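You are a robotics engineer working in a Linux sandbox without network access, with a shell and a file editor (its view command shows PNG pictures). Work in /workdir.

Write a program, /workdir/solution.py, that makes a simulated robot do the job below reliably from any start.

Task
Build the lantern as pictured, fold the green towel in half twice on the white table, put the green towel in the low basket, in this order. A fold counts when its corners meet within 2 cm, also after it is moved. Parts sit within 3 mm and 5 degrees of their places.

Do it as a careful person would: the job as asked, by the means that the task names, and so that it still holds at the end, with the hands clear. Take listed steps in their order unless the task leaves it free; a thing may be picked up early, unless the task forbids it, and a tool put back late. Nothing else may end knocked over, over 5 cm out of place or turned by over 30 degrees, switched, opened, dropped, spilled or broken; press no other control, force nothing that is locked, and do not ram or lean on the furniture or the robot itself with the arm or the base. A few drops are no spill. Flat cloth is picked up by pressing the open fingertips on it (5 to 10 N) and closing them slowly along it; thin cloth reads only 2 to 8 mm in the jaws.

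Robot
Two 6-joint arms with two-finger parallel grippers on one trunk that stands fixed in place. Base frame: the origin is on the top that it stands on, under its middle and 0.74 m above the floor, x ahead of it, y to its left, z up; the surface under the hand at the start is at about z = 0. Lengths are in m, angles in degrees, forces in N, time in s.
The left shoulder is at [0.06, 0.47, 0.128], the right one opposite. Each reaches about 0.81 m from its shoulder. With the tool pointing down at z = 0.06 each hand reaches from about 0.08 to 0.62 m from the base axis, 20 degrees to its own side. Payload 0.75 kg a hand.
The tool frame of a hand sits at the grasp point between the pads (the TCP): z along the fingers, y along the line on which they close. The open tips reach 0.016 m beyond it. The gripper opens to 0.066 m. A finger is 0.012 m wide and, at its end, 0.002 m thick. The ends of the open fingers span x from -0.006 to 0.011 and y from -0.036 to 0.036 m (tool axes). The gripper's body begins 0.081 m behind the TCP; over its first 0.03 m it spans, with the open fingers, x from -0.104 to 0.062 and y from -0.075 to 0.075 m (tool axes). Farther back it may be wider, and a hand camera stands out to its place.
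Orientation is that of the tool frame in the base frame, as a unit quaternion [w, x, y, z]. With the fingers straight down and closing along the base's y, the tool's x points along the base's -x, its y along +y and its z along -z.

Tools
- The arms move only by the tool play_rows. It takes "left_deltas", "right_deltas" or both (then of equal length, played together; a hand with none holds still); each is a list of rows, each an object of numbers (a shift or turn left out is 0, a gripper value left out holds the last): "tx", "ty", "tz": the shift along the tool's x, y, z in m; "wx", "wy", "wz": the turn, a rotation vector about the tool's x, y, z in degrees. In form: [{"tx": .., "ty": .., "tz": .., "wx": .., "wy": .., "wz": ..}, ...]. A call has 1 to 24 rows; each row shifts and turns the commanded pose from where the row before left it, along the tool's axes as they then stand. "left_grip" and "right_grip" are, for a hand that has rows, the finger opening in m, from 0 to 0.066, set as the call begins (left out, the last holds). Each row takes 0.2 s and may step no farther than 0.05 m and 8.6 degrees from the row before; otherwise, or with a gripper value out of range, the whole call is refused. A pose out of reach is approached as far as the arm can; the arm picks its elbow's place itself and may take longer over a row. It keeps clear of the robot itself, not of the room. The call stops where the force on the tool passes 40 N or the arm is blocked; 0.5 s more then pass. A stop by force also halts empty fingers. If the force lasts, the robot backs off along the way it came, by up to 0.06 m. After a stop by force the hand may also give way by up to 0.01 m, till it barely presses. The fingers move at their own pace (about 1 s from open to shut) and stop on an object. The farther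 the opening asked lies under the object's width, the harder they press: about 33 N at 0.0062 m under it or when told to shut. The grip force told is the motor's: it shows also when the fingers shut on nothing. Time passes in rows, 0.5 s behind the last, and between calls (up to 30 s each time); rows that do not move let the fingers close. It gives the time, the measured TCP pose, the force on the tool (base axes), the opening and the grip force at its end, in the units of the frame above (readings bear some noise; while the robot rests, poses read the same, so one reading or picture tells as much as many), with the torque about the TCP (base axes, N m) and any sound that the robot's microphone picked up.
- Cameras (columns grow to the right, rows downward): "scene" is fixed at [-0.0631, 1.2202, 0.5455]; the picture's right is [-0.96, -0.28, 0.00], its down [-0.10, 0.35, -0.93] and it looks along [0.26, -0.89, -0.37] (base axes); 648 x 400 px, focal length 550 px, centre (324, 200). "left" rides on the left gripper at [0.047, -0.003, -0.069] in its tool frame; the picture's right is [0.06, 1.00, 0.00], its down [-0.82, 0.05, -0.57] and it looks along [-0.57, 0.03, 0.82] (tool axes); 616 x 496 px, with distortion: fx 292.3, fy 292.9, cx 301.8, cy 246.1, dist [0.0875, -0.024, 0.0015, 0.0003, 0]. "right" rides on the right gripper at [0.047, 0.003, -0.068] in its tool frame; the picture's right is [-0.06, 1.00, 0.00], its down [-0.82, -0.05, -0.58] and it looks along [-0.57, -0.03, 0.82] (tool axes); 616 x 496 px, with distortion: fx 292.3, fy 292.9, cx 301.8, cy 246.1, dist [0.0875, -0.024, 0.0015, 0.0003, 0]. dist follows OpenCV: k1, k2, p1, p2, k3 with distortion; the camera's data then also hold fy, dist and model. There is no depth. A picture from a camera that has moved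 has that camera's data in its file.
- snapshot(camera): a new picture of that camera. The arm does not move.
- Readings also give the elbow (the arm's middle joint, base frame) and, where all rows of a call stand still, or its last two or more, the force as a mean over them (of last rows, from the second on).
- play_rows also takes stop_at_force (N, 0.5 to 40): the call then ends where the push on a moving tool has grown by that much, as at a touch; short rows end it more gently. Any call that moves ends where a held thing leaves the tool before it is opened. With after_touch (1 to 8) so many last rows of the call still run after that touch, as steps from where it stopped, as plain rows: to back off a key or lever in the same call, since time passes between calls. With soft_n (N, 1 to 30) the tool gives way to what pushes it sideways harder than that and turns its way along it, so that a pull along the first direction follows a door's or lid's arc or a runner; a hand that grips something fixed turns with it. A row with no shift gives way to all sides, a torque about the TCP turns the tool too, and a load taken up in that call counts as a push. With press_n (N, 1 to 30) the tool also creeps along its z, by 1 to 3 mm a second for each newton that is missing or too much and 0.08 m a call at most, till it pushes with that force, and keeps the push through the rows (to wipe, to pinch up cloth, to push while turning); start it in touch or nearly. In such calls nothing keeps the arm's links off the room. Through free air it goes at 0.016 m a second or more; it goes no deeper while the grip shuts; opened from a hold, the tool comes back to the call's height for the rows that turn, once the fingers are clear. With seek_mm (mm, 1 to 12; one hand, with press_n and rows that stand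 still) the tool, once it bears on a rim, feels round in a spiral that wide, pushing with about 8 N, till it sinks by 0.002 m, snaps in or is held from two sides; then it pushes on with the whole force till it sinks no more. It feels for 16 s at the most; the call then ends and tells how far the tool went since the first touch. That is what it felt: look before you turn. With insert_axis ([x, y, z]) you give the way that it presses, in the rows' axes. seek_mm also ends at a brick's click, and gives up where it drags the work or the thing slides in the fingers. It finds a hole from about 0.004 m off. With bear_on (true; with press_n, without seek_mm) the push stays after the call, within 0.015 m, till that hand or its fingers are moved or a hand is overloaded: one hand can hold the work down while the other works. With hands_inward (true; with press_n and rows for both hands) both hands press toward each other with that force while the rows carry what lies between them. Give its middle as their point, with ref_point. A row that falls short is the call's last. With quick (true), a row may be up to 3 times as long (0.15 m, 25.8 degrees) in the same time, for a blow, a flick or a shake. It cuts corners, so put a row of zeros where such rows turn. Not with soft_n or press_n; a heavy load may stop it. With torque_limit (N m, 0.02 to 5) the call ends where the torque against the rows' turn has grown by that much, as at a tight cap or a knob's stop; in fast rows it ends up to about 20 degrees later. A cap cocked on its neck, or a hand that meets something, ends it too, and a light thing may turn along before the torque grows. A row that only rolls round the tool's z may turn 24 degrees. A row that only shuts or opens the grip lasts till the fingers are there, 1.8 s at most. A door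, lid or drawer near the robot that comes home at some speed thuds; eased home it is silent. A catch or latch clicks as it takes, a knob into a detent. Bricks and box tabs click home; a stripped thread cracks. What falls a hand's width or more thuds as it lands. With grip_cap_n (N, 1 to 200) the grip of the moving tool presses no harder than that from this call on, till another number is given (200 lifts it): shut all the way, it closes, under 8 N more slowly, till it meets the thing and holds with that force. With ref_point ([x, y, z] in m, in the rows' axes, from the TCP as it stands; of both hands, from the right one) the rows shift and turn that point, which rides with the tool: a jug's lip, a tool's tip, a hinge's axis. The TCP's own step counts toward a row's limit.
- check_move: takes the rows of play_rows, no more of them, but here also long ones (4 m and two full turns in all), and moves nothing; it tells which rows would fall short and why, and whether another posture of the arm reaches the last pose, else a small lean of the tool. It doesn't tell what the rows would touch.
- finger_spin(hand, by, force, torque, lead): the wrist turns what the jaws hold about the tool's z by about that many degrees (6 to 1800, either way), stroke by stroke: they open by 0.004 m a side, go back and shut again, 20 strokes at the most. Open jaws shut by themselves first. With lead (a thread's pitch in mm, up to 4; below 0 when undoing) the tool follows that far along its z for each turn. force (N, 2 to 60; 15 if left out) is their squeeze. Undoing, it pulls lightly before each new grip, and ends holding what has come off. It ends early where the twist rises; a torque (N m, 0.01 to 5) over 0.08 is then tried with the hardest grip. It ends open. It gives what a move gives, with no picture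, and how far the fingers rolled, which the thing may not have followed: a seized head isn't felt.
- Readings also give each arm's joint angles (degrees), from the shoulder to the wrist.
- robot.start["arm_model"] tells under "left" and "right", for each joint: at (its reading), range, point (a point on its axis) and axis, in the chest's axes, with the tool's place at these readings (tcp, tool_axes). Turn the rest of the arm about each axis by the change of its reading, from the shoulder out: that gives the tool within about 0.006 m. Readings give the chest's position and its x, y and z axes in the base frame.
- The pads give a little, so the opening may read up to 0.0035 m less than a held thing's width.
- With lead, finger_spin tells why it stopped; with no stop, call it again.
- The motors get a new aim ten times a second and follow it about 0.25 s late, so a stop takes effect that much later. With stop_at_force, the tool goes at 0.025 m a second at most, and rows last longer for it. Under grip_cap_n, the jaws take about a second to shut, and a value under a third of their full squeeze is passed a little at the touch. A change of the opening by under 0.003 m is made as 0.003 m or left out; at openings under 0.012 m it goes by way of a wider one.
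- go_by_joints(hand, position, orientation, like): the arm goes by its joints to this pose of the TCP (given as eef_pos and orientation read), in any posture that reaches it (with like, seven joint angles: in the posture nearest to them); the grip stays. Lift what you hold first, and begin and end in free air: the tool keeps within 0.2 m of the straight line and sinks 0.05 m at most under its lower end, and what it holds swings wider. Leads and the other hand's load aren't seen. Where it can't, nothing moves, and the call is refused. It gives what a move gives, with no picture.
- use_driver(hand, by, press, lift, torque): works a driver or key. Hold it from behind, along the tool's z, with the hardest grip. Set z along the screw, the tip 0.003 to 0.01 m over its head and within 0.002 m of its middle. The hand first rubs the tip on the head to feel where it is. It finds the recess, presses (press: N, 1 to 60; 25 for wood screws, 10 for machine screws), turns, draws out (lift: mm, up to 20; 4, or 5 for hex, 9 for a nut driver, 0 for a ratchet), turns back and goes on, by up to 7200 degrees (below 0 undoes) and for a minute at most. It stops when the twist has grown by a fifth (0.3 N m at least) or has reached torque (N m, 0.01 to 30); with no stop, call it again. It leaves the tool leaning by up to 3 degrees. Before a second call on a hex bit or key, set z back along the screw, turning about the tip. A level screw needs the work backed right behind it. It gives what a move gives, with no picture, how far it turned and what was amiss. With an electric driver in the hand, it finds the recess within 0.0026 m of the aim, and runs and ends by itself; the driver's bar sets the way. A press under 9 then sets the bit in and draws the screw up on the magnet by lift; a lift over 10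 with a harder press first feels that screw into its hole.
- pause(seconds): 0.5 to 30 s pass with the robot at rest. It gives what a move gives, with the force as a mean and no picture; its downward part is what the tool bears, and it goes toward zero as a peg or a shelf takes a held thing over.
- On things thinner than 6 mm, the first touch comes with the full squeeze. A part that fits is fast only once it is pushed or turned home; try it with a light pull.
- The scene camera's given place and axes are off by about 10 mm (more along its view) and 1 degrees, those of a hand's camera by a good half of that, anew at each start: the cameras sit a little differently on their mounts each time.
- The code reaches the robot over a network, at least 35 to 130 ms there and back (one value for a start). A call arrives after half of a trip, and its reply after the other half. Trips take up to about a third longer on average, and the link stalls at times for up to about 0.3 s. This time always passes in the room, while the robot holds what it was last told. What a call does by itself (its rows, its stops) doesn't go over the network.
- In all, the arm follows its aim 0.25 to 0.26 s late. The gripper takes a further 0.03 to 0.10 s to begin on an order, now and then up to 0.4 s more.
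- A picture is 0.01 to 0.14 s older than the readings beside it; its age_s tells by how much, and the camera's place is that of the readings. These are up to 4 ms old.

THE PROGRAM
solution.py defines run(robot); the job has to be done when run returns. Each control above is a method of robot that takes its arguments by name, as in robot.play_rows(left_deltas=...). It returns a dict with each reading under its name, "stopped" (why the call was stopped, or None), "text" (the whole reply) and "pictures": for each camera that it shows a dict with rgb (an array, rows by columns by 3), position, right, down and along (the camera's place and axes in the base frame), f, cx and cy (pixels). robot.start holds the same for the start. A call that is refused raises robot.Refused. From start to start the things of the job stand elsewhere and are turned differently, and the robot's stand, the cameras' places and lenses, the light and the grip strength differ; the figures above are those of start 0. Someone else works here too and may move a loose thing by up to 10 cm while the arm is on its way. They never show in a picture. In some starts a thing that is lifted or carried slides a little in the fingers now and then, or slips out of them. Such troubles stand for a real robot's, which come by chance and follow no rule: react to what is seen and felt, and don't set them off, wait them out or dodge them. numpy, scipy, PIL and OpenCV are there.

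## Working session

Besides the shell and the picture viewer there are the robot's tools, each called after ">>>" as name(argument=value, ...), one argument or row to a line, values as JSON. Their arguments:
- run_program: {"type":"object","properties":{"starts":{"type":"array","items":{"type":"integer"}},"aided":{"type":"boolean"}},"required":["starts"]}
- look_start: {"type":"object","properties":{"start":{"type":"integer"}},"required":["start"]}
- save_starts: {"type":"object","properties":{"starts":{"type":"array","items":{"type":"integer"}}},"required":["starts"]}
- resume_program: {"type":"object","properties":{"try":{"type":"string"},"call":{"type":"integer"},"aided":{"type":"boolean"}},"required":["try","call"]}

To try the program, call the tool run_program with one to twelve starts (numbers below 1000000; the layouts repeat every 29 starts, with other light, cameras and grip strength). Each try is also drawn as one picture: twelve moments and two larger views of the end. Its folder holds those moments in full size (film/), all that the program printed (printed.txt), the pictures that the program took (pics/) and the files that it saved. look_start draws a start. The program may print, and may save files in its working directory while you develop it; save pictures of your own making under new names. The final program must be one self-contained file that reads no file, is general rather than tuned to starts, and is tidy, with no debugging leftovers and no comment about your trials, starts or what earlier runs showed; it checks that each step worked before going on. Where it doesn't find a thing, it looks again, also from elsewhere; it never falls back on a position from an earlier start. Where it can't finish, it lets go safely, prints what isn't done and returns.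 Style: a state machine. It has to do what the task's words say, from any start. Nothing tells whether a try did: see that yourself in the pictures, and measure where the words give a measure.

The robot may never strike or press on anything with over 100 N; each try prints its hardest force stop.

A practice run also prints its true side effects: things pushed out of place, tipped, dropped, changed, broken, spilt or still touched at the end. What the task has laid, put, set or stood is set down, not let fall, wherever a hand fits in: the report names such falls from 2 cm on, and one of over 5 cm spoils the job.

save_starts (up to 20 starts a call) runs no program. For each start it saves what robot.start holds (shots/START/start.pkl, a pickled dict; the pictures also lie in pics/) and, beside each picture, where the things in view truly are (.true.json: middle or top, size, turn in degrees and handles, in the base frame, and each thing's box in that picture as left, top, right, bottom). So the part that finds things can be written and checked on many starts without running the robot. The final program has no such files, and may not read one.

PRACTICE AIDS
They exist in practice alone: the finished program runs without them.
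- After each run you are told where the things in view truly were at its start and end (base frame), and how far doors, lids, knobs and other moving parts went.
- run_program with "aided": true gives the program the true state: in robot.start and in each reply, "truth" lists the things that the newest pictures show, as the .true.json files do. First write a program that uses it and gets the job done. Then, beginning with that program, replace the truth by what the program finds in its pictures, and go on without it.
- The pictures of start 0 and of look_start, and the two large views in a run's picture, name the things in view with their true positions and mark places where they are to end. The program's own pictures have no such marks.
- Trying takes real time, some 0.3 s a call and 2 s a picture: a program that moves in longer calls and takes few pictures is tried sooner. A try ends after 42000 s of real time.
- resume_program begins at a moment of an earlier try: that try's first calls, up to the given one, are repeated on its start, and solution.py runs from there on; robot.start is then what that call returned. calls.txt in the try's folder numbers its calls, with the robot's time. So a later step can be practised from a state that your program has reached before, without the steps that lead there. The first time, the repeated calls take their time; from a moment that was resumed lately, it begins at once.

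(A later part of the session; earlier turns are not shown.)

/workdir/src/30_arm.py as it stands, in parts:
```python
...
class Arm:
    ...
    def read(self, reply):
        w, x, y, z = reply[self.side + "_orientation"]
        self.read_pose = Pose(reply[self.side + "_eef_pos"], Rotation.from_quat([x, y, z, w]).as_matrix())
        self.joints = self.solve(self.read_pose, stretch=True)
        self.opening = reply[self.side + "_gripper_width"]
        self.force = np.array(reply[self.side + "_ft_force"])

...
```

View /workdir/out/m.png

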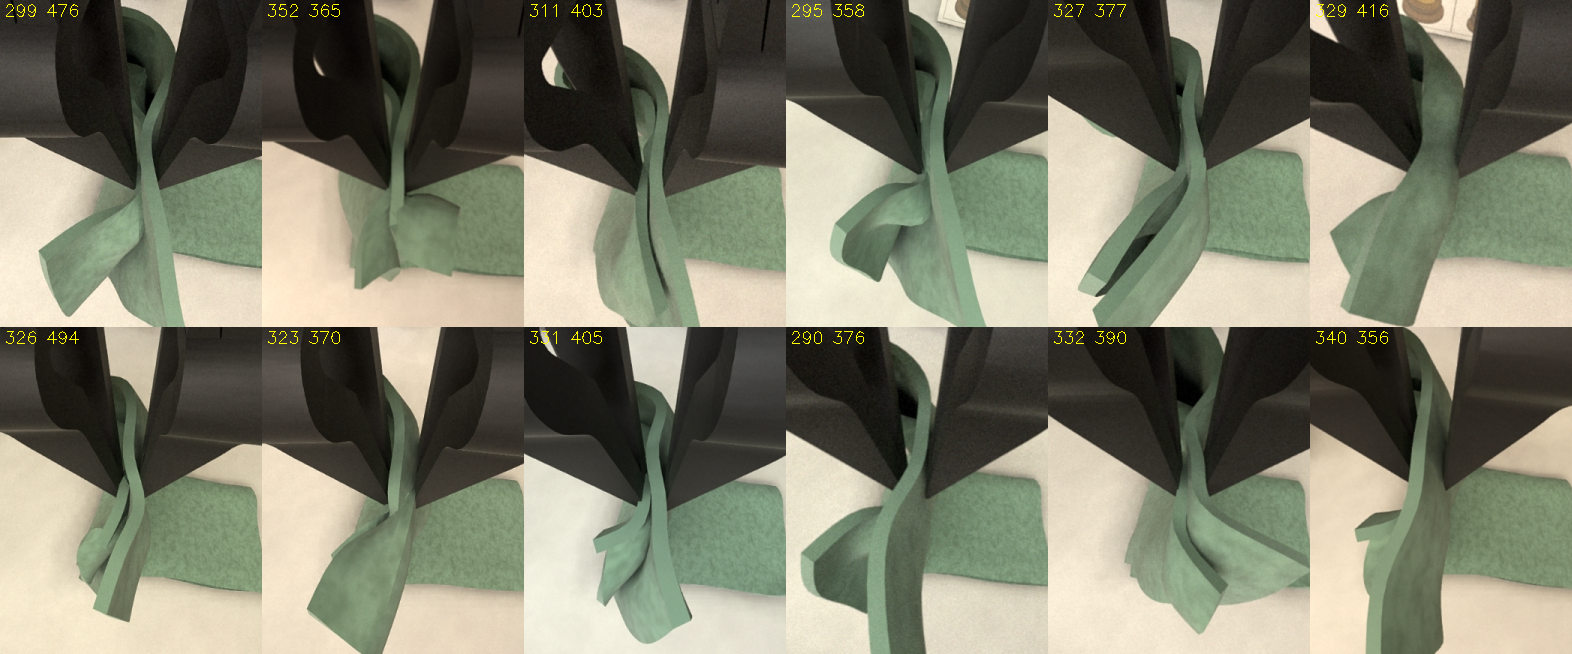

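```bash
cd /workdir && for r in 175_start295 155_start295 175_start329 175_start323; do echo $r; awk '/== pick_up_towel/{f=1} /== check_basket/{exit} f' runs/$r/notes.txt | grep -E "^(TRUTH|lean|basket|carried|pinch)" | sed 's/| rel[^|]*//' | tr -s ' ' | cut -c1-140 | sed 's/carried.*\]/w/' | tr '\n' ';'; echo; done; python3 - <<'EOF'
import cv2,numpy as np,glob,re
ims=[]
for r in ('175_start295','175_start323'):
    t=open('/workdir/runs/%s/notes.txt'%r).read(); n=int(re.search(r'== pick_up_towel call (\d+)',t)[1])
    fs=[f for f in sorted(glob.glob('/workdir/runs/%s/pics/*right.png'%r)) if int(f.split('/')[-1][:3])>n][:9]
    for f in [fs[0],fs[1],fs[2],fs[-4],fs[-2]]:
        im=cv2.resize(cv2.rotate(cv2.imread(f),cv2.ROTATE_180),None,fx=0.5,fy=0.5,interpolation=cv2.INTER_AREA); cv2.putText(im,r[-3:]+' '+f.split('/')[-1][:3],(4,16),0,0.5,(0,255,255),1); ims.append(im)
cv2.imwrite('/workdir/out/m.png',np.vstack([np.hstack(ims[:5]),np.hstack(ims[5:])]))
EOF
```

```text
175_start295
pinch right depth 38.0 edge [ 0. 0. 15.1 5.4 9.8] nod -3 touch 2.8;TRUTH 190,-19,9 188,-22,32 179,-11,36 180,-7,47 | out 176,198,17 188,-22,32 323,-15,3 321,191,22 top 47 open 0.26;w 8.5;w 8.7;TRUTH 192,65,339 192,57,352 182,70,354 182,77,365 | out 187,125,167 192,57,352 304,37,343 329,152,162 top 365 open 0.11;w 8.5;basket [ 380. -350. 0.] -0.5 [-0. 59.6 74.3 83.8];w 8.5;basket [ 383. -356. 0.] 2.5 [47.1 55.9 59.2 75. ];lean 30.0 42.0 42.0 42.0 30.0 30.0;w 8.4;TRUTH 289,-287,47 289,-285,61 300,-277,63 304,-277,73 | out 289,-285,61 283,-412,19 493,-422,26 494,-277,10 top 73 open 0.25;TRUTH 273,-281,7 269,-285,11 285,-275,19 291,-270,24 | out 269,-285,11 284,-424,9 494,-423,23 497,-278,28 top 42 open 0.27;
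155_start295
pinch right depth 36.0 edge [13.4 5.9 0.6 -0.4 -0.1] nod -6 touch 3.5;TRUTH 182,-117,12 180,-121,31 183,-113,42 161,-106,41 | out 161,-106,41 314,-124,3 322,82,3 181,101,8 top 56 open 0.27;w 9.0;w 9.1;TRUTH 185,-28,342 186,-34,360 189,-23,366 167,-12,364 | out 161,6,160 188,-48,273 279,-89,309 303,26,163 top 367 open 0.10;w 9.0;basket [ 383. -350. 0.] 0.0 [-0. 68.6 71.5 77.6];w 9.0;basket [ 383. -359. 0.] 0.0 [53.8 56.1 66.7 81.1];lean 30.0 42.0 42.0 42.0 30.0 30.0;w 9.0;TRUTH 297,-285,41 289,-290,62 296,-294,71 303,-271,68 | out 303,-271,68 281,-417,14 489,-419,26 488,-276,26 top 78 open 0.25;TRUTH 280,-282,7 266,-286,8 269,-294,20 286,-270,37 | out 266,-286,8 283,-426,8 490,-419,25 488,-276,26 top 45 open 0.27;
175_start329
pinch right depth 38.0 edge [ 4.9 2.8 -0.7 0. -0.1] nod -3 touch 2.5;TRUTH 176,15,9 171,14,32 178,25,44 185,36,53 | out 171,14,32 310,-12,24 346,202,15 204,230,16 top 53 open 0.25;w 9.4;w 9.4;TRUTH 183,92,324 174,93,342 179,102,353 189,117,366 | out 188,151,169 174,93,342 287,47,331 338,156,160 top 366 open 0.11;w 9.4;basket [ 368. -248. 0.] 0.0 [-0. 59.5 76.4 84.3];w 9.4;basket [ 368. -257. 0.] 1.5 [45.6 49.2 55.2 84.2];lean 30.0 42.0 42.0 36.0 27.0 21.0;w 9.4;TRUTH 277,-174,45 282,-170,61 304,-181,74 311,-185,75 | out 250,-299,28 465,-332,14 476,-188,12 277,-174,45 top 75 open 0.24;TRUTH 257,-168,7 258,-168,13 259,-173,19 270,-172,25 | out 247,-312,9 465,-332,13 476,-188,12 257,-168,7 top 41 open 0.26;
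175_start323
pinch right depth 38.0 edge [ 6.5 7.4 1.4 -1.7 -0.4] nod -3 touch 2.3;TRUTH 188,-23,9 179,-30,20 178,-29,30 178,-3,49 | out 178,-29,30 308,-36,21 323,174,7 172,187,19 top 49 open 0.25;w 9.1;w 9.1;TRUTH 197,49,328 179,49,342 177,50,351 178,81,362 | out 178,103,300 179,49,342 302,35,352 318,141,182 top 371 open 0.10;w 8.8;basket [ 452. -459. 0.] -1.5 [ 0. 61.7 66.9 73.1];w 8.8;basket [ 455. -447. 0.] -6.0 [35. 35.3 35.4 59.1];lean 30.0 42.0 42.0 42.0 30.0 30.0;w 8.8;TRUTH 368,-376,34 401,-376,69 395,-377,85 405,-386,82 | out 345,-491,47 541,-538,13 573,-388,14 368,-376,34 top 85 open 0.23;TRUTH 361,-376,20 365,-376,44 360,-379,55 369,-382,58 | out 338,-502,24 541,-538,12 573,-389,14 361,-376,20 top 58 open 0.26;
```

View /workdir/out/m.png

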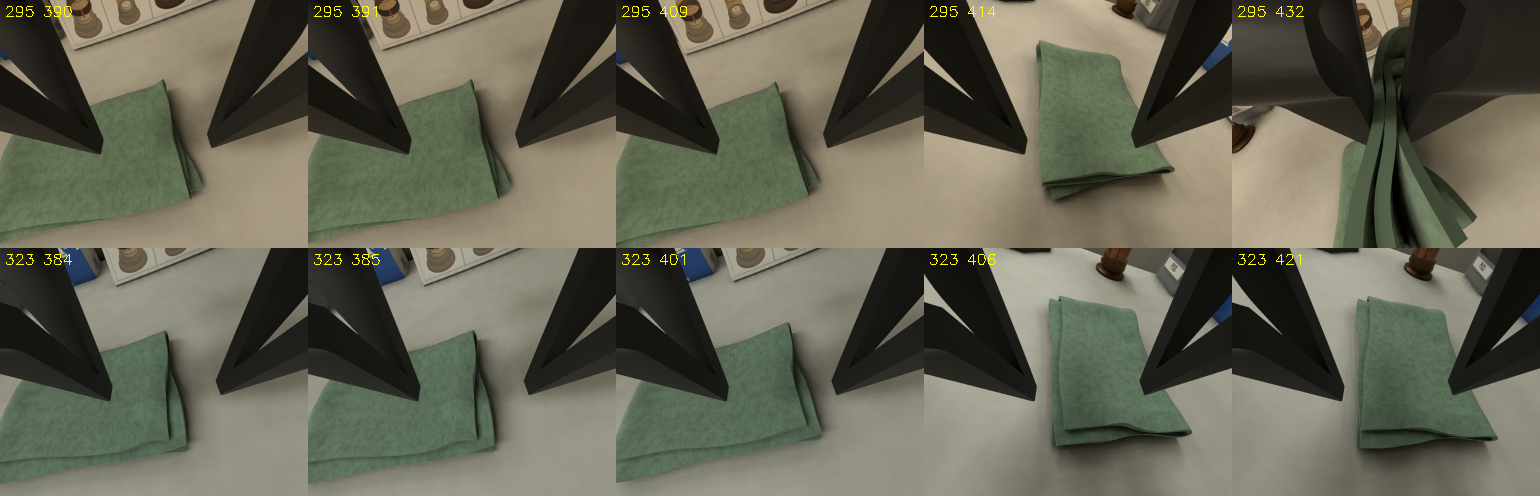

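```bash
cd /workdir && cat src/70_towel.py
```

```text
# ---------------------------------------------------------------- handling the towel

LOOKOUTS = [(0.35, 0.1, 0.0), (0.35, -0.2, 0.0), (0.35, -0.45, 0.0), (0.35, 0.35, 0.0)]
# How far the towel may lie from its place, by the number of folds: ahead or back, to the left, to the right, turned.
LEEWAY = [(0.015, 0.015, 0.015, 8), (0.045, 0.025, 0.018, 12), (0.07, 0.14, 0.021, 25)]
LANDING = -0.02                            # how far to the right the left hand can lay an edge down while it leans back
INSET = 0.018                              # how far from its tip the fingers take a corner
CORNER_OPENING = 0.058
# How far the hands aim beyond their goals and beside them. The inner layers of the second fold come out longer
# than the outer ones; the first fold is laid aside by half of that, so that both pairs of corners share it.
FIRST_AIM, SECOND_AIM = {"left": (0.022, 0.011), "right": (0.032, 0.016)}, {"left": (0.02, -0.001)}
# The way of the lower fingertip in under the folded towel: the share of the depth, and how far beside the hold.
SLICE, SLICE_LEAN = [(-0.33, 0.105), (0.22, 0.055), (0.61, 0.022), (0.83, -0.008), (1.0, 0.006)], 42
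# The way of the fingertips as they lay it in the basket: along it, share of the way across, height, lean, rows.
# The hand leans as the towel lands just as it did when it took it, so that the upper half keeps its length.
LAY = [(0.06, 0.25, 0.315, 30, 6), (0.135, 0.25, 0.222, 42, 7), (0.1, 0.3, 0.183, 42, 4), (0.028, 0.5, 0.107, 42, 6),
       (-0.03, 0.6, 0.055, 30, 5), (-0.065, 0.6, 0.038, 30, 4)]
OPEN_END, OPEN_SIDE = -1, 1                # the edges that meet at the corners of the folded towel
LEDGE = {OPEN_END: 0.0135, OPEN_SIDE: 0.0075}              # how far its uppermost layer may end short of the others there
TUG_ASIDE = {OPEN_END: -0.022, OPEN_SIDE: 0.028}
TUG_LEAN, TUG_STROKE = 15, 0.014
EMPTY = 0.001                              # fingers that shut farther than this hold no cloth
HOLDING = {1: 0.002, 2: 0.004, 4: 0.0085}  # and farther than this, not all of so many layers


def within_reach(arm, tips, R):
    """The hand with its fingertips at a point, leaning away from the shoulder as far as that takes."""
    for lean in range(0, 61):
        pose = tips_at(tips, turned(direction(arm.bearing(tips) - 90) * lean) @ R)
        joints = arm.joints_for(pose)
        if joints is not None and joints[2] > 36:
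            return pose
    raise Trouble(f"the {arm.side} hand cannot reach {tips.round(3)}")


def at_ease(arm, *poses):
    """Whether the arm reaches these poses with some way left in every joint."""
    joints = [arm.joints_for(pose, margin=4) for pose in poses]
    return all(q is not None and q[2] > 36 for q in joints)


def track(arm, stops):
    """Rows that take the fingertips through these (point, axes, number of rows)."""
    last, path = Pose(arm.target.outward(TIPS), arm.target.R), []
    for point, R, count in stops:
        goal = Pose(point, within_reach(arm, point, R).R)
        between = [last.toward(goal, (i + 1) / count) for i in range(count)]
        path += [arm.needs(within_reach(arm, pose.p, pose.R)) for pose in between]
        last = goal
    return path


def rise_angle(layers, opening):
    """The lean at which one fingertip stands on the table and the other on so many layers."""
    return np.degrees(np.arcsin(min(0.5, (0.0035, 0.0055)[layers - 1] / max(opening, MM))))


def edge_at(rim, across):
    """How far inward the towel begins at a place beside a corner."""
    inward = rim[(np.abs(rim[:, 1] - across) < 0.008) & (np.abs(rim[:, 0]) < 0.02), 0]
    return inward.mean() - 0.001 if len(inward) else 0.0


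class Pinch:
    """A hand's hold on an edge of the towel: the outer finger comes from beside it, the inner one from above."""

    def __init__(self, arm, inward, facing, aside=0.0, depth=0.04, opening=0.055):
        self.arm, self.inward, self.opening = arm, inward, opening
        self.along, self.across = direction(inward), direction(inward + 90)
        self.facing = facing               # where the camera looks, from the inward heading
        self.aside = aside                 # how far the hold is from the corner, along `across`
        self.depth = depth                 # and how far from the edge
        self.nod = 0.0

    def axes(self, lean, nod=0.0):
        """The hand with its fingertips leaning inward, and by `nod` the way that the camera looks."""
        return turned(-self.across * lean) @ hand_axes(self.inward + self.facing, nod)

    def pose(self, tips, lean):
        return tips_at(tips, self.axes(lean, self.nod))

    def gape(self, opening, lean):
        """From between the fingertips to the tip of the inner finger."""
        jaws = self.axes(lean, self.nod)[:, 1]
        return jaws * np.sign(jaws @ self.along) * opening / 2


class Hands:
    """What the two hands can do with cloth: look at it, slide it, take it, carry it and let it go."""

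    def __init__(self, rig, lantern):
        self.rig, self.left, self.right = rig, rig.left, rig.right
        self.lantern, self.basket = lantern, None
        self.paths, self.summit = {}, 0    # the carry under way, and the row from which it goes on rather than back

    def other(self, arm):
        return self.right if arm is self.left else self.left

    def nearer_arm(self, point):
        return self.left if point[1] > 0 else self.right

    def room(self, arm, pose, opening=OPEN):
        """How far the hand in this pose stays from the other hand, the lantern, the trunk, the basket and the table's back."""
        points, others = pose.outward(hand_hull(opening)), self.other(arm).target.outward(hand_hull(0.0))
        posts = np.array([(*self.lantern[:2], FOOT.radius, SEAT[CROWN] + CROWN.height), (0, 0, 0.05, 0.5)])
        return min(np.linalg.norm(points[:, None] - others, axis=2).min() - 0.025, clearance(points, posts),
                   self.basket.clearance(points) - 0.004, (0.545 + 0.3 * points[:, 2] - points[:, 0]).min())

    def reach(self, arm, pose):
        """Goes to a pose over the lantern and the basket, or just over the towel if it is near."""
        arm.travel(pose, 0.07 if length((arm.target.p - pose.p)[:2]) < 0.08 else 0.15, OPEN)

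    def park(self, arm):
        bearing = -35 if arm is self.left else 35
        pose = Pose(at_height(arm.shoulder + direction(bearing) * 0.2, 0.22), hand_axes(bearing))
        if length(arm.target.p - pose.p) > 0.02:
            arm.travel(pose, 0.15, OPEN)

    def camera_over(self, arm, spot, yaw, height, lean=0):
        """The hand with its camera at this height and the spot in the part of the picture that the fingers leave free."""
        for lean in range(lean, 50, 2):
            R = hand_axes(yaw, lean)
            eye = at_height(spot, height) - direction(yaw) * height * np.tan(np.radians(lean + 14))
            pose = Pose(eye - R @ arm.mount.p, R)
            if arm.reaches(pose) and arm.needs(pose)[2] > 34:
                return pose
        raise Trouble(f"the {arm.side} hand cannot look at {spot.round(3)}")

    def look_at(self, spot):
        arm = self.nearer_arm(spot)
        self.park(self.other(arm))
        arm.travel(self.camera_over(arm, spot, arm.bearing(spot), 0.32), 0.15, OPEN)
        return arm.look()

    def inspect(self, arm, corner):
        """Looks closely at a corner of the towel; gives that of the uppermost layer and that of the outline."""
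        ways = []
        for aside in (0, -20, 20, -40, 40, -60, 60):
            for lean in (14, 6):
                try:
                    pose = self.camera_over(arm, corner.tip, corner.inward + aside, 0.165, lean)
                except Trouble:
                    continue
                ways += [pose] if self.room(arm, pose) > 0.015 else []
        self.reach(arm, ways[0] if ways else self.camera_over(arm, corner.tip, arm.bearing(corner.tip), 0.2))
        view = arm.look()
        lowest = Corner(at_height(corner.tip, level(1)), corner.inward)
        return find_corner(view, corner, 0.035), find_corner(view, lowest, 0.035, uppermost=False)

    def settle(self, arm, point, R, opening=None):
        """Brings the fingertips to rest at a point in free air, from above."""
        for attempt in range(5):
            arm.play(arm.ease_down(tips_at(point, R), 0.005), opening)
            if length(arm.tips - point) < 0.0012:
                break

    def touch(self, arm, point, R, opening=None):
        """Lowers the fingertips till they bear on something near this point; gives their height."""
        self.settle(arm, point + UP * 0.013, R, opening)
        for height in point[2] + np.arange(0.003, -0.016, -0.0015):
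            arm.move(tips_at(at_height(point, height), R), step=0.003, free=False)
            if arm.tips[2] > height + 0.002:
                return arm.tips[2]
        raise Trouble("the fingers find nothing to rest on")

    def slide(self, grip, goal, turn, layers):
        """Slides and turns the towel by pressing the open fingertips on it."""
        def poses(yaw, lean, z):
            return [tips_at(at_height(grip + (goal - grip) * share, z), hand_axes(yaw + turn * share, lean))
                    for share in np.linspace(0, 1, 7)]

        ways = [(lean + abs(wrapped(yaw + turn / 2 - arm.bearing(grip))) / 10, arm, yaw, lean)
                for arm in (self.left, self.right) for yaw in heading(goal - grip) + np.array([0, 180]) for lean in range(0, 46, 3)
                if at_ease(arm, *poses(yaw, lean, 0.0), *poses(yaw, lean, 0.06))]
        if not ways:
            raise Trouble("the towel is out of reach")
        _, arm, yaw, lean = min(ways, key=lambda way: way[0])
        self.park(self.other(arm))
        self.reach(arm, poses(yaw, lean, 0.06)[0])
        height = self.touch(arm, at_height(grip, layers * LAYER), hand_axes(yaw, lean)) - 0.0035
        arm.move(*poses(yaw, lean, height), step=0.008, free=False)
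        note("slid", arm.side, lean, grip / MM, (goal - grip) / MM, turn, (arm.tips - goal) / MM, arm.force)
        arm.move(arm.target.shifted(UP * 0.05), step=0.01)

    def way_to(self, arm, corner):
        """The hand's axes for a corner: the fingers close across it, and lean only along it."""
        ways = []
        for half_turn in (0, 180):
            for skew in range(-15, 16, 5):
                for lean in range(-21, 46, 3):
                    poses = [tips_at(corner.inset(INSET) + UP * z, hand_axes(corner.inward + half_turn + skew, lean)) for z in (0, 0.05)]
                    if at_ease(arm, *poses):
                        room = min(0.02, *(self.room(arm, pose, CORNER_OPENING) for pose in poses))
                        awkward = abs(lean) * (2 if lean < 0 else 1) + 1.5 * abs(skew) + half_turn / 10 + abs(arm.needs(poses[0])[5]) / 10
                        ways += [(awkward - 2 * room / MM, poses[0].R)] if room > 0 else []
        if not ways:
            raise Trouble("a corner of the towel is out of reach")
        return min(ways, key=lambda way: way[0])[1]

    def take(self, arm, corner, below=0):
        """Takes a corner from above: one that lies within the towel, or one with so many layers right under it."""
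        for attempt in range(2):
            R = self.way_to(arm, corner)
            self.reach(arm, tips_at(corner.inset(INSET) + UP * 0.05, R))
            guess, corner = corner, find_corner(arm.look(), corner, 0.04)
            if corner is None:
                raise Trouble("a corner of the towel is not where it was")
            if length(corner.tip - guess.tip) < 0.025 and abs(wrapped(corner.inward - guess.inward)) < 15:
                break
        place, beside = corner.inset(INSET), at_height(corner.inset(-0.025), 0)
        under = self.touch(arm, beside if below else at_height(place, LAYER), R, CORNER_OPENING) + below * LAYER
        self.settle(arm, at_height(place, under + 0.02), R)
        lowest = min(under + 0.0015, level(below + 2))                 # the fingers shut just clear of the cloth below
        for height in np.arange(under + 0.0045, lowest, -0.0014):
            path = arm.line(tips_at(at_height(place, height + 0.0005), R), step=0.002)
            arm.play([None] * 3 * (arm.opening < 0.02) + path, CORNER_OPENING, free=False)
            if arm.tips[2] > height + 0.0005:
                arm.move(arm.target.shifted(UP * (height - arm.tips[2])), step=0.0015, free=False)
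            if arm.tips[2] < lowest:
                self.settle(arm, at_height(place, height), R)
            at = arm.tips - at_height(place, under)
            arm.hold_still(5, grip=0)
            note("take", arm.side, "touch", under / MM, "shut", at / MM, "lean", 180 - Pose(R=R).tilt(), "w", arm.opening / MM)
            if arm.opening > EMPTY:
                return corner
        raise Trouble("the fingers have missed the towel")

    def sight_edge(self, pinch, corner, layers, stations):
        """Looks closely at the edge beside a corner, with a nod that suits these (inward, across, lean) of the fingertips.
        Gives a frame at the corner, with x inward, and the towel's rim in it."""
        arm, height = pinch.arm, level((layers + 1) // 2)
        frame = Pose(at_height(corner.tip, 0), about_z(pinch.inward))

        def poses(nod):
            lookout = frame.outward(np.array([0.01, np.clip(pinch.aside, -0.02, 0.02), 0])) - pinch.axes(0, max(nod, 0))[:, 2] * 0.08
            places = [(lookout, 4 * layers)] + [(frame.outward(np.array([x, y, 0])), tilt) for x, y, tilt in stations]
            return [tips_at(place, pinch.axes(tilt, nod)) for place, tilt in places]

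        for attempt in range(2):
            nods = [nod for nod in range(-30, 31, 3) if at_ease(arm, *poses(nod))]
            if not nods:
                raise Trouble("an edge of the towel is out of reach")
            pinch.nod = min(nods, key=abs)
            self.reach(arm, poses(pinch.nod)[0])
            view = arm.look()
            guess, corner = corner, find_corner(view, Corner(at_height(corner.tip, height), corner.inward), 0.035, uppermost=False)
            if corner is None:
                raise Trouble("a corner of the towel is not where it was")
            frame = Pose(at_height(corner.tip, 0), frame.R)
            if length((corner.tip - guess.tip)[:2]) < 0.025:
                break
        return frame, frame.inward(np.pad(Spread([view], height).rim, ((0, 0), (0, 1))))

    def straddle(self, pinch, corner, layers):
        """Sets the open fingers astride the edge beside a corner and presses them down."""
        arm, lean = pinch.arm, rise_angle(layers, pinch.opening)
        scooping = [(pinch.depth, pinch.aside, rise_angle(layers, 0))] if layers > 1 else []
        frame, rim = self.sight_edge(pinch, corner, layers, [(0.01, pinch.aside, lean)] + scooping)
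        edge, R = frame.outward(np.array([edge_at(rim, pinch.aside), pinch.aside, 0])), pinch.axes(lean, pinch.nod)
        middle = edge + pinch.along * (pinch.depth - pinch.opening / 2)
< truncated lines 264-334 >
...alse)
        for arm in (self.left, self.right):
            if EMPTY < arm.opening < 0.03 and arm.tips[2] > 0.1:
                arm.play(track(arm, [(at_height(arm.tips, 0.09), arm.target.R, 12)]), free=False)
            if arm.opening < 0.03 or arm.tips[2] < 0.03:
                self.release(arm, opening=max(0.04, arm.opening), away=-arm.target.R[:, 2] * 0.06)


class Towel:
    """The towel's part of the job. The first fold goes from far to near, the second from left to right."""

    def __init__(self, rig, lantern):
        self.hands, self.left, self.right = Hands(rig, lantern), rig.left, rig.right
        self.rig = rig
        self.spread = None                 # the towel as last seen
        self.size = None                   # of the open towel
        self.folds = 0
        self.goals = {}                    # the corners on which each hand has laid its own
        self.tops = {}                     # and its own, as they were seen to lie there
        self.overhang = 0.0                # how far other layers stand out beyond the lowest
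        self.open_corner = None            # where all four corners lie, when it is folded twice
        self.ledges = {}                   # how far the uppermost layer was last seen to end short at each edge
        self.pinch = None                  # the hold by which the folded towel is carried

    def find_basket(self):
        hands, views = self.hands, []
        for spot in sorted(np.array(LOOKOUTS), key=lambda spot: spot[1]):
            views.append(hands.look_at(spot))
            basket = find_basket(views, spot, 3)
            if basket:
                views += [hands.look_at(basket.middle + direction(basket.turn) * end) for end in (-0.12, 0.06)]
                basket = find_basket(views, basket.middle, 4, basket.turn + np.arange(-9, 9.1, 1))
            if basket:
                hands.basket = basket
                return
        raise Trouble("the basket is not in sight")

    def look_over(self):
        """Looks till the towel's whole outline has been seen, and tells from its size how often it is folded."""
        views, spots = [], ([self.spread.middle] if self.spread else []) + list(np.array(LOOKOUTS))
        while spots and len(views) < 10:
            views.append(self.hands.look_at(spots.pop(0)))
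            spread = Spread(views, level(min(self.folds + 1, 2)))
            if spread.area > 0.01 and len(spread.unseen) < 8:
                self.spread = spread.measure()
                self.size = self.size or spread.depth * spread.width
                self.folds = int(np.clip(round(np.log2(self.size / (spread.depth * spread.width))), 0, 2))
                self.open_corner = Corner(spread.corners[0].tip, spread.turn + 45)
                note("spread", self.folds, spread.area * 1e4, spread.middle[:2] / MM, spread.turn, *[c.tip[:2] / MM for c in spread.corners])
                return spread
            if spread.area > 0.01:
                crowd = (np.linalg.norm(spread.unseen[:, None] - spread.unseen, axis=2) < 0.1).sum(1)
                spots.insert(0, at_height(spread.unseen[crowd.argmax()], 0))
        raise Trouble("the towel is not wholly in sight")

    def flaps(self):
        """The corners that lie turned over on the open towel, each with the place where it belongs."""
        flaps = [(self.spread.flap(corner), corner.tip) for corner in self.spread.corners]
        return [(flap, place) for flap, place in flaps if flap]

    def turn_back(self, corners, below=0):
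        """Each hand takes a corner and lays it out flat at its place."""
        stops = {}
        for arm, (corner, place) in corners.items():
            start = self.hands.take(arm, corner, below).tip
            way, half, R = unit(at_height(place - start, 0)), length(place - start) / 2, arm.target.R
            stops[arm] = [(at_height(start + way * (half - 0.015), max(half - 0.025, 0.035)), R, 6 + 3 * below),
                          (at_height(place - way * min(0.065, 0.8 * half), 0.035), turned(np.cross(UP, way) * 15) @ R, 7 + 3 * below)]
        self.hands.carry(stops, 1)
        self.hands.release(*stops)

    def open_flap(self):
        corner, place = self.flaps()[-1]
        arm = self.hands.nearer_arm(0.7 * corner.tip + 0.3 * place)
        self.hands.park(self.hands.other(arm))
        self.turn_back({arm: (corner, place)})

    def open_fold(self):
        spread = self.spread
        back = direction(spread.turn) * 2 * spread.depth if self.folds == 1 else direction(spread.turn + 90) * 2 * spread.width
        self.turn_back({arm: (top, top.tip + back + unit(back) * 0.04) for arm, top in self.tops.items()}, self.folds)

    def place(self):
        """Where the towel's middle should lie for the next step: in reach, and clear of the basket and the lantern."""
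        basket, half = self.hands.basket, self.spread.width / 2
        rim = basket.frame.outward(np.array([[-1, 1, 0], [1, 1, 0]]) * [basket.LENGTH / 2, basket.WIDTH / 2, 0])[:, 1].max()
        right_end = max(min((-0.16, -0.16, -0.11)[self.folds], self.hands.lantern[1] - 0.11 - 2 * half), rim + 0.155)
        return np.array([(0.325, 0.275, 0.275)[self.folds], right_end + half, 0.0])

    def out_of_place(self):
        off = (self.place() - self.spread.middle)[:2]
        along, leftward, rightward, turn = LEEWAY[self.folds]
        return abs(off[0]) > along or not -leftward < off[1] < rightward or abs(self.spread.turn) > turn

    def slide(self):
        place, middle, turn = self.place(), self.spread.middle, -self.spread.turn
        way = place - middle
        if length(way) < 0.03 and abs(turn) > 5:                   # it is turned by drawing one end aside
            way = direction(self.spread.turn + 90) * np.sign(way[1])
        grip = middle if self.folds == 2 else self.spread.leading_spot(way, 0.038)
        self.hands.slide(grip, place + about_z(turn) @ (grip - middle), turn, 2 ** self.folds)
        self.spread.middle = place

    def fold(self, pinches, goals, span, aim, lean):
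        """Lifts the pinched edge upright, sights the goals of its corners again and lays it down on them."""
        hands, layers = self.hands, 2 ** self.folds
        arms, rows = [pinch.arm for pinch in pinches], int(span / 0.035)
        note("shut", *[arm.opening / MM for arm in arms]); tr(self, '')
        if any(arm.opening < HOLDING[layers] for arm in arms):
            raise Trouble("the fingers have missed the towel")
        self.goals = dict(zip(arms, goals))

        def stop(pinch, height, lean, rows, back=0.0, nod=0.0):
            """The fingertips with so much of the cloth hanging from them, the rest lying where it belongs."""
            height, (beyond, beside) = min(height, span / 2 - pinch.depth), aim[pinch.arm.side]
            place = (at_height(self.goals[pinch.arm].tip, height + 0.002 + 0.006 * layers) + pinch.across * (pinch.aside + beside)
                     + pinch.along * (beyond - pinch.depth - height - back))
            return place, pinch.axes(lean, nod), rows

        def lift(pinch):
            """The way up. For the second fold it draws the rest of the towel along to where its goal is to lie."""
            start = at_height(pinch.arm.tips, 0.025) + pinch.along * 0.015, pinch.arm.target.R, 3
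            if self.folds == 0:
                return [start, stop(pinch, span, 12, rows, 0.01)]
            taut, R, _ = stop(pinch, span, 12, rows, 0.112)
            return [start, (taut + pinch.across * 0.02, R, rows), stop(pinch, span, 12, 4, 0.01, -12)]

        hands.carry({pinch.arm: lift(pinch) for pinch in pinches}, 3, free=True)
        for pinch in pinches:
            expected = self.goals[pinch.arm]
            self.goals[pinch.arm] = find_corner(pinch.arm.look(), expected, 0.04 + 0.02 * self.folds, uppermost=False) or expected
            note("goal", pinch.arm.side, (self.goals[pinch.arm].tip - expected.tip)[:2] / MM)
        hands.carry({pinch.arm: [stop(pinch, span, 10, 2), stop(pinch, 0.05, -0.6 * lean, rows),
                                 stop(pinch, 0.015 + 0.005 * layers, -lean, 5)] for pinch in pinches}, 0)
        hands.release(*arms, opening=0.03, away=pinches[0].along * 0.04 + UP * 0.035)

    def fold_once(self):
        near_right, far_right, far_left, near_left = self.spread.corners
        inward, arms = self.spread.turn + 180, (self.right, self.left)
        pinches = [Pinch(self.right, inward, -90, -0.018, opening=0.045), Pinch(self.left, inward, 90, 0.018, opening=0.045)]
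        for pinch, corner in zip(pinches, (far_right, far_left)):
            self.hands.straddle(pinch, corner, 1)
        self.rig.play({arm: [None] * 5 for arm in arms}, dict.fromkeys(arms, 0), free=False)
        for pinch in pinches:              # any other hold than on a plain pleat leaves less of the edge beyond the jaws
            pinch.depth -= np.interp(pinch.arm.opening, (0.003, 0.004, 0.008), (0.005, 0.0, 0.004))
        goals = [Corner(goal.tip - direction(inward) * 0.015, goal.inward) for goal in (near_right, near_left)]
        self.fold(pinches, goals, self.spread.depth, FIRST_AIM, 35)

    def fold_twice(self):
        near_right, _, _, near_left = self.spread.corners
        pinch = Pinch(self.left, self.spread.turn - 90, 90, 0.05, 0.043, 0.049)
        self.hands.park(self.right)
        self.hands.straddle(pinch, near_left, 2)
        self.hands.scoop(pinch)
        goal = Corner(near_right.tip - pinch.along * np.clip(LANDING - near_right.tip[1], 0, 0.17), near_right.inward)
        self.fold([pinch], [goal], self.spread.width, SECOND_AIM, 28)

    def misfit(self):
        """How far the uppermost corners lie from those below; one that doesn't show is taken to lie where it was sighted."""
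        near_right, _, _, near_left = self.spread.corners
        corners = {self.right: near_right, self.left: near_left} if self.folds == 1 else {self.left: near_right}
        self.hands.park(self.right)
        gaps, self.tops = [], {}
        for arm, corner in corners.items():
            top, outline = self.hands.inspect(arm, Corner(at_height(corner.tip, level(2 * self.folds)), corner.inward))
            if top is None or outline is None:
                raise Trouble("a corner of the fold is not to be seen")
            self.tops[arm] = top
            gaps += [length((top.tip - lower.tip)[:2]) for lower in (outline, self.goals.get(arm, outline))]
            self.overhang = (self.goals.get(arm, outline).tip - outline.tip) @ direction(self.spread.turn + 90)
            note("misfit", arm.side, (top.tip - outline.tip)[:2] / MM, (top.tip - self.goals.get(arm, outline).tip)[:2] / MM)
        self.goals = {}
        return max(gaps)

    def even_up(self, edge, floor):
        """Draws the uppermost layer farther out if it ends short of the others, as long as that helps; tells whether it did."""
        pinch = Pinch(self.right, self.open_corner.inward - 45 * edge, 90 * edge, TUG_ASIDE[edge], opening=0.032)
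        self.hands.park(self.left)
        frame, rim = self.hands.sight_edge(pinch, self.open_corner, 4, [(0.02, pinch.aside, TUG_LEAN)])
        self.spread.middle = self.spread.middle + at_height(frame.p - self.open_corner.tip, 0)
        self.open_corner.tip = frame.p
        before, self.ledges[edge] = self.ledges.get(edge, np.inf), ledge_width(self.right.look(), frame, edge, floor + level(4))
        note("ledge", self.ledges[edge] / MM)
        if not LEDGE[edge] < self.ledges[edge] < before - 0.0015:
            return False
        self.hands.tug(pinch, frame.outward(np.array([edge_at(rim, pinch.aside) + 0.005, pinch.aside, floor + 0.011])))
        return True

    def pick_up(self):
        """Takes all four layers by their open end, beside the corners, and lifts them till they hang free."""
        hands, arm, corner, self.ledges = self.hands, self.right, self.open_corner, {}
        self.pinch = pinch = Pinch(arm, self.spread.turn + 90, -90, -0.032, np.clip(0.026 + self.overhang, 0.038, 0.05))
        hands.slice_under(pinch, corner)
        note("shut", arm.opening / MM); tr(self, '')
        if arm.opening < HOLDING[4]:
            raise Trouble("the fingers have not caught all layers")
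        start = arm.tips

        def lift(*stops, free=True):
            hands.carry({arm: [(at_height(start, z) + pinch.along * inward, pinch.axes(lean, pinch.nod), rows)
                               for inward, z, lean, rows in stops]}, len(stops), free)

        lift((0.025, 0.075, 30, 5), (0.068, 0.13, 24, 5))
        strip = corner.tip + pinch.along * 0.043 - pinch.across * 0.05
        green, _, valid = cloth_from_above(arm.look(), Chart(strip - (0.03, 0.012, 0), strip + (0.03, 0.012, 0), 0.002), level(1))
        note("left behind", (green * valid).sum() / valid.sum() * 100, valid.mean() * 100)
        if (green * valid).sum() > 0.65 * valid.sum():
            lift((0.035, 0.075, 30, 5), (0.0, start[2] + 0.003, SLICE_LEAN, 5), free=False)
            self.overhang = max(self.overhang, 0.006) + 0.01
            raise Trouble("the lowest layer has stayed on the table")
        lift((0.075, 0.22, 12, 4), (0.075, 0.33, 12, 4))

    def lay_in(self):
        """Sights the basket again, lets the towel's lower end down at its far end and draws the rest toward the near end."""
        hands, arm = self.hands, self.right
        centred = self.spread.depth / 2 + self.pinch.aside

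        def over_basket(x, y, z, lean, rows):
            point, axes = hands.basket.frame.outward(np.array([x, y, z])), Pinch(arm, hands.basket.turn, -90).axes
            lean = next((less for less in range(lean, 0, -3) if at_ease(arm, tips_at(point, axes(less)))), 12)
            return point, axes(lean), rows

        views = []
        for x, y, rows in ((0.0, 0.13, 16), (0.08, 0.06, 4), (-0.08, 0.06, 5)):
            hands.carry({arm: [over_basket(x, y, 0.33, 12, rows)]}, 0, free=True)
            views.append(arm.look())
            seen = find_basket(views, hands.basket.middle, 4, hands.basket.turn + np.arange(-30, 31, 1.5))
            if seen:
                hands.basket = seen if length(seen.middle - hands.basket.middle) > 0.015 else hands.basket
                break
        stops = [over_basket(x, centred * share, z, lean, rows) for x, share, z, lean, rows in LAY]
        note("lean", *[180 - Pose(R=R).tilt() for _, R, _ in stops])
        hands.carry({arm: stops}, 0); tr(self, '')
        hands.release(arm, away=-arm.target.R[:, 2] * 0.07)

    def lies_in_basket(self):
        basket = self.hands.basket
        spread = Spread([self.hands.look_at(basket.middle + direction(basket.turn) * end) for end in (-0.1, 0.04)], 0.025)
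        note("inside", spread.area * 1e4, basket.overstep(np.pad(spread.rim, ((0, 0), (0, 1)))) / MM)
        if spread.area < 0.02 or basket.overstep(np.pad(spread.rim, ((0, 0), (0, 1)))) > 0.008:
            return False
        self.open_corner = Corner(spread.measure().corners[3].tip, spread.turn - 45)
        return True
```

```bash
cd /workdir && cat src/90_job.py && cat mk.sh final.sh
```

```text
# ---------------------------------------------------------------- the job

class Job:
    """The state machine. Each state does one step and names the next; trouble leads to its fallback state."""

    FALLBACK = {"survey": "survey", "place_foot": "put_back", "pick_part": "put_back", "stand_part_up": "put_back",
                "fit_part": "put_back", "check_part": "put_back", "put_back": "put_back", "find_basket": "find_basket",
                "even_end": "even_side", "even_side": "pick_up_towel", "check_basket": "finish", "even_in_basket": "finish"}
    PATIENCE = 10                          # setbacks allowed for one part or one fold
    TOLERANCE = {1: 0.021, 2: 0.045}       # how far apart the corners of each fold may seem to lie

    def __init__(self, robot):
        self.rig = Rig(robot)
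        self.lantern, self.towel = Lantern(self.rig), None
        self.state, self.setbacks, self.attempts = "survey", 0, 0
        self.parts = list(PARTS)           # still to be put in place
        self.carried = False               # whether the part in turn has been over the lantern
        self.good_folds, self.in_basket = 0, False

    def step(self):
        try:
            self.state = getattr(self, self.state)()
        except (Trouble, self.rig.robot.Refused) as trouble:
            print(f"{self.state}: {trouble}")
            note("TROUBLE", trouble)
            self.setbacks += 4 if self.state == "survey" else 1
            if self.state == "finish":
                self.state = None
            else:
                self.state = self.FALLBACK.get(self.state, "let_go") if self.setbacks <= self.PATIENCE else "finish"

    def park(self, arm, bearing):
        arm.travel(Pose(at_height(arm.shoulder + direction(bearing) * 0.24, 0.24), hand_axes(bearing)), 0.2, OPEN)

    def survey(self):
        self.park(self.rig.right, 40)
        self.lantern.survey()
        self.park(self.rig.left, 0)
        self.lantern.calibrate_other_arm(self.rig.right)
        self.park(self.rig.right, 40)
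        return "place_foot"

    def next_part(self):
        self.parts.pop(0)
        self.setbacks, self.carried = 0, False
        return "pick_part" if self.parts else "find_basket"

    def place_foot(self):
        site = self.lantern.site()
        if length((site - self.lantern.places[FOOT])[:2]) > 0.01:
            self.lantern.pick(FOOT)
            self.lantern.set_down(FOOT, site)
            if not self.lantern.find_foot(self.rig.left.look(), 0.006):
                raise Trouble("the foot does not stand where it was set down")
        return self.next_part()

    def pick_part(self):
        self.lantern.pick(self.parts[0])
        return "stand_part_up" if is_lying(Pose(R=self.lantern.tilt)) else "fit_part"

    def stand_part_up(self):
        self.lantern.set_down(self.parts[0], self.lantern.stood_at)
        return "pick_part"

    def fit_part(self):
        self.carried = True
        self.lantern.fit(self.parts[0])
        return "check_part"

    def check_part(self):
        self.carried = False
        if not self.lantern.is_seated(self.parts[0]):
            raise Trouble(f"the {self.parts[0].name} does not sit in its place")
        self.lantern.accept(self.parts[0])
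        return self.next_part()

    def put_back(self):
        fallen = self.lantern.part_lost or self.carried and not self.lantern.is_holding()
        self.lantern.put_back(self.parts[0])
        self.carried, self.lantern.part_lost = fallen, False
        if self.lantern.foot_lost:
            self.lantern.look_for(FOOT)
        if self.parts[0] is FOOT:
            return "place_foot"
        return "check_part" if fallen else "pick_part"

    def find_basket(self):
        self.towel = self.towel or Towel(self.rig, self.lantern.places[FOOT])
        self.towel.find_basket()
        return "look_at_towel"

    def look_at_towel(self):
        towel = self.towel
        towel.look_over()
        if self.good_folds == 2 and towel.hands.basket.overstep(towel.spread.middle[None]) < 0:
            return "check_basket"
        self.good_folds = min(self.good_folds, towel.folds)
        if towel.folds > self.good_folds:
            return "check_fold"
        if towel.folds == 0 and towel.flaps():
            return "open_flap"
        return "slide_towel" if towel.out_of_place() else ("fold_once", "fold_twice", "even_end")[towel.folds]

    def attempt(self, action):
        """Does something to the towel, unless that has been tried too often."""
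        self.attempts += 1
        if self.attempts > self.PATIENCE:
            self.setbacks = self.PATIENCE
            raise Trouble("the towel does not do as it should")
        action()

    def open_flap(self):
        self.attempt(self.towel.open_flap)
        return "look_at_towel"

    def slide_towel(self):
        self.attempt(self.towel.slide)
        return "look_at_towel"

    def fold_once(self):
        self.attempt(self.towel.fold_once)
        return "look_at_towel"

    def fold_twice(self):
        self.attempt(self.towel.fold_twice)
        return "look_at_towel"

    def check_fold(self):
        if self.towel.misfit() > self.TOLERANCE[self.towel.folds]:
            print("check_fold: the corners do not meet")
            return "open_fold"
        self.good_folds, self.setbacks, self.attempts = self.towel.folds, 0, 0
        return "slide_towel" if self.towel.out_of_place() else ("fold_twice", "even_end")[self.good_folds - 1]

    def open_fold(self):
        self.attempt(self.towel.open_fold)
        return "look_at_towel"

    def even_end(self):
        return "even_end" if self.towel.even_up(OPEN_END, 0.0) else "even_side"

    def even_side(self):
        if self.towel.even_up(OPEN_SIDE, 0.0):
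            return "even_side"
        return "slide_towel" if self.towel.out_of_place() else "pick_up_towel"

    def pick_up_towel(self):
        self.attempt(self.towel.pick_up)
        return "lay_in_basket"

    def lay_in_basket(self):
        self.towel.lay_in()
        return "check_basket"

    def check_basket(self):
        self.in_basket = self.towel.lies_in_basket()
        return "even_in_basket" if self.in_basket else "finish"

    def even_in_basket(self):
        return "even_in_basket" if self.towel.even_up(OPEN_END, Basket.FLOOR) else "finish"

    def let_go(self):
        self.towel.hands.let_go()
        return "find_basket" if self.good_folds == 2 else "look_at_towel"

    def finish(self):
        """Frees both hands, takes them out of the way and tells what is left undone."""
        undone = [f"the lantern's {shape.name} is not in its place" for shape in self.parts]
        undone += ["the towel is not folded twice"] * (self.good_folds < 2) + ["the towel is not in the basket"] * (not self.in_basket)
        if self.in_basket and self.towel.ledges.get(OPEN_END, np.inf) > self.TOLERANCE[1]:
            undone.append("the corners of the towel are not seen to meet")
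        print("Not done: " + "; ".join(undone) if undone else "Done.")
        if self.towel:
            self.towel.hands.let_go()
        elif self.lantern.held is not None:
            self.lantern.put_back(self.parts[0])
        self.park(self.rig.left, -20)
        self.park(self.rig.right, 20)


def run(robot):
    job = Job(robot)
    while job.state:
        job.step()
#!/bin/bash
# usage: mk.sh [python lines]  builds the practice solution.py from src/*, the practice hooks and the given lines
cd /workdir; (cat src/*.py dev/note.py dev/hooks.py; for x in "$@"; do if [ -f "$x" ]; then cat "$x"; else echo "$x"; fi; done) > solution.py; python3 -c "import ast;ast.parse(open('/workdir/solution.py').read())" && wc -l solution.py
#!/bin/bash
# builds the tidy solution.py
cd /workdir; cat src/*.py | grep -v -E '^\s*note\(|^\s*at = arm\.tips|self\.force = ' | sed -e "s/; tr(self, '')//" > solution.py
python3 -c "import ast;ast.parse(open('/workdir/solution.py').read())" && wc -l solution.py; grep -n -E 'note\(|\btr\(|truth|open\(|pickle|print\(' solution.py
```

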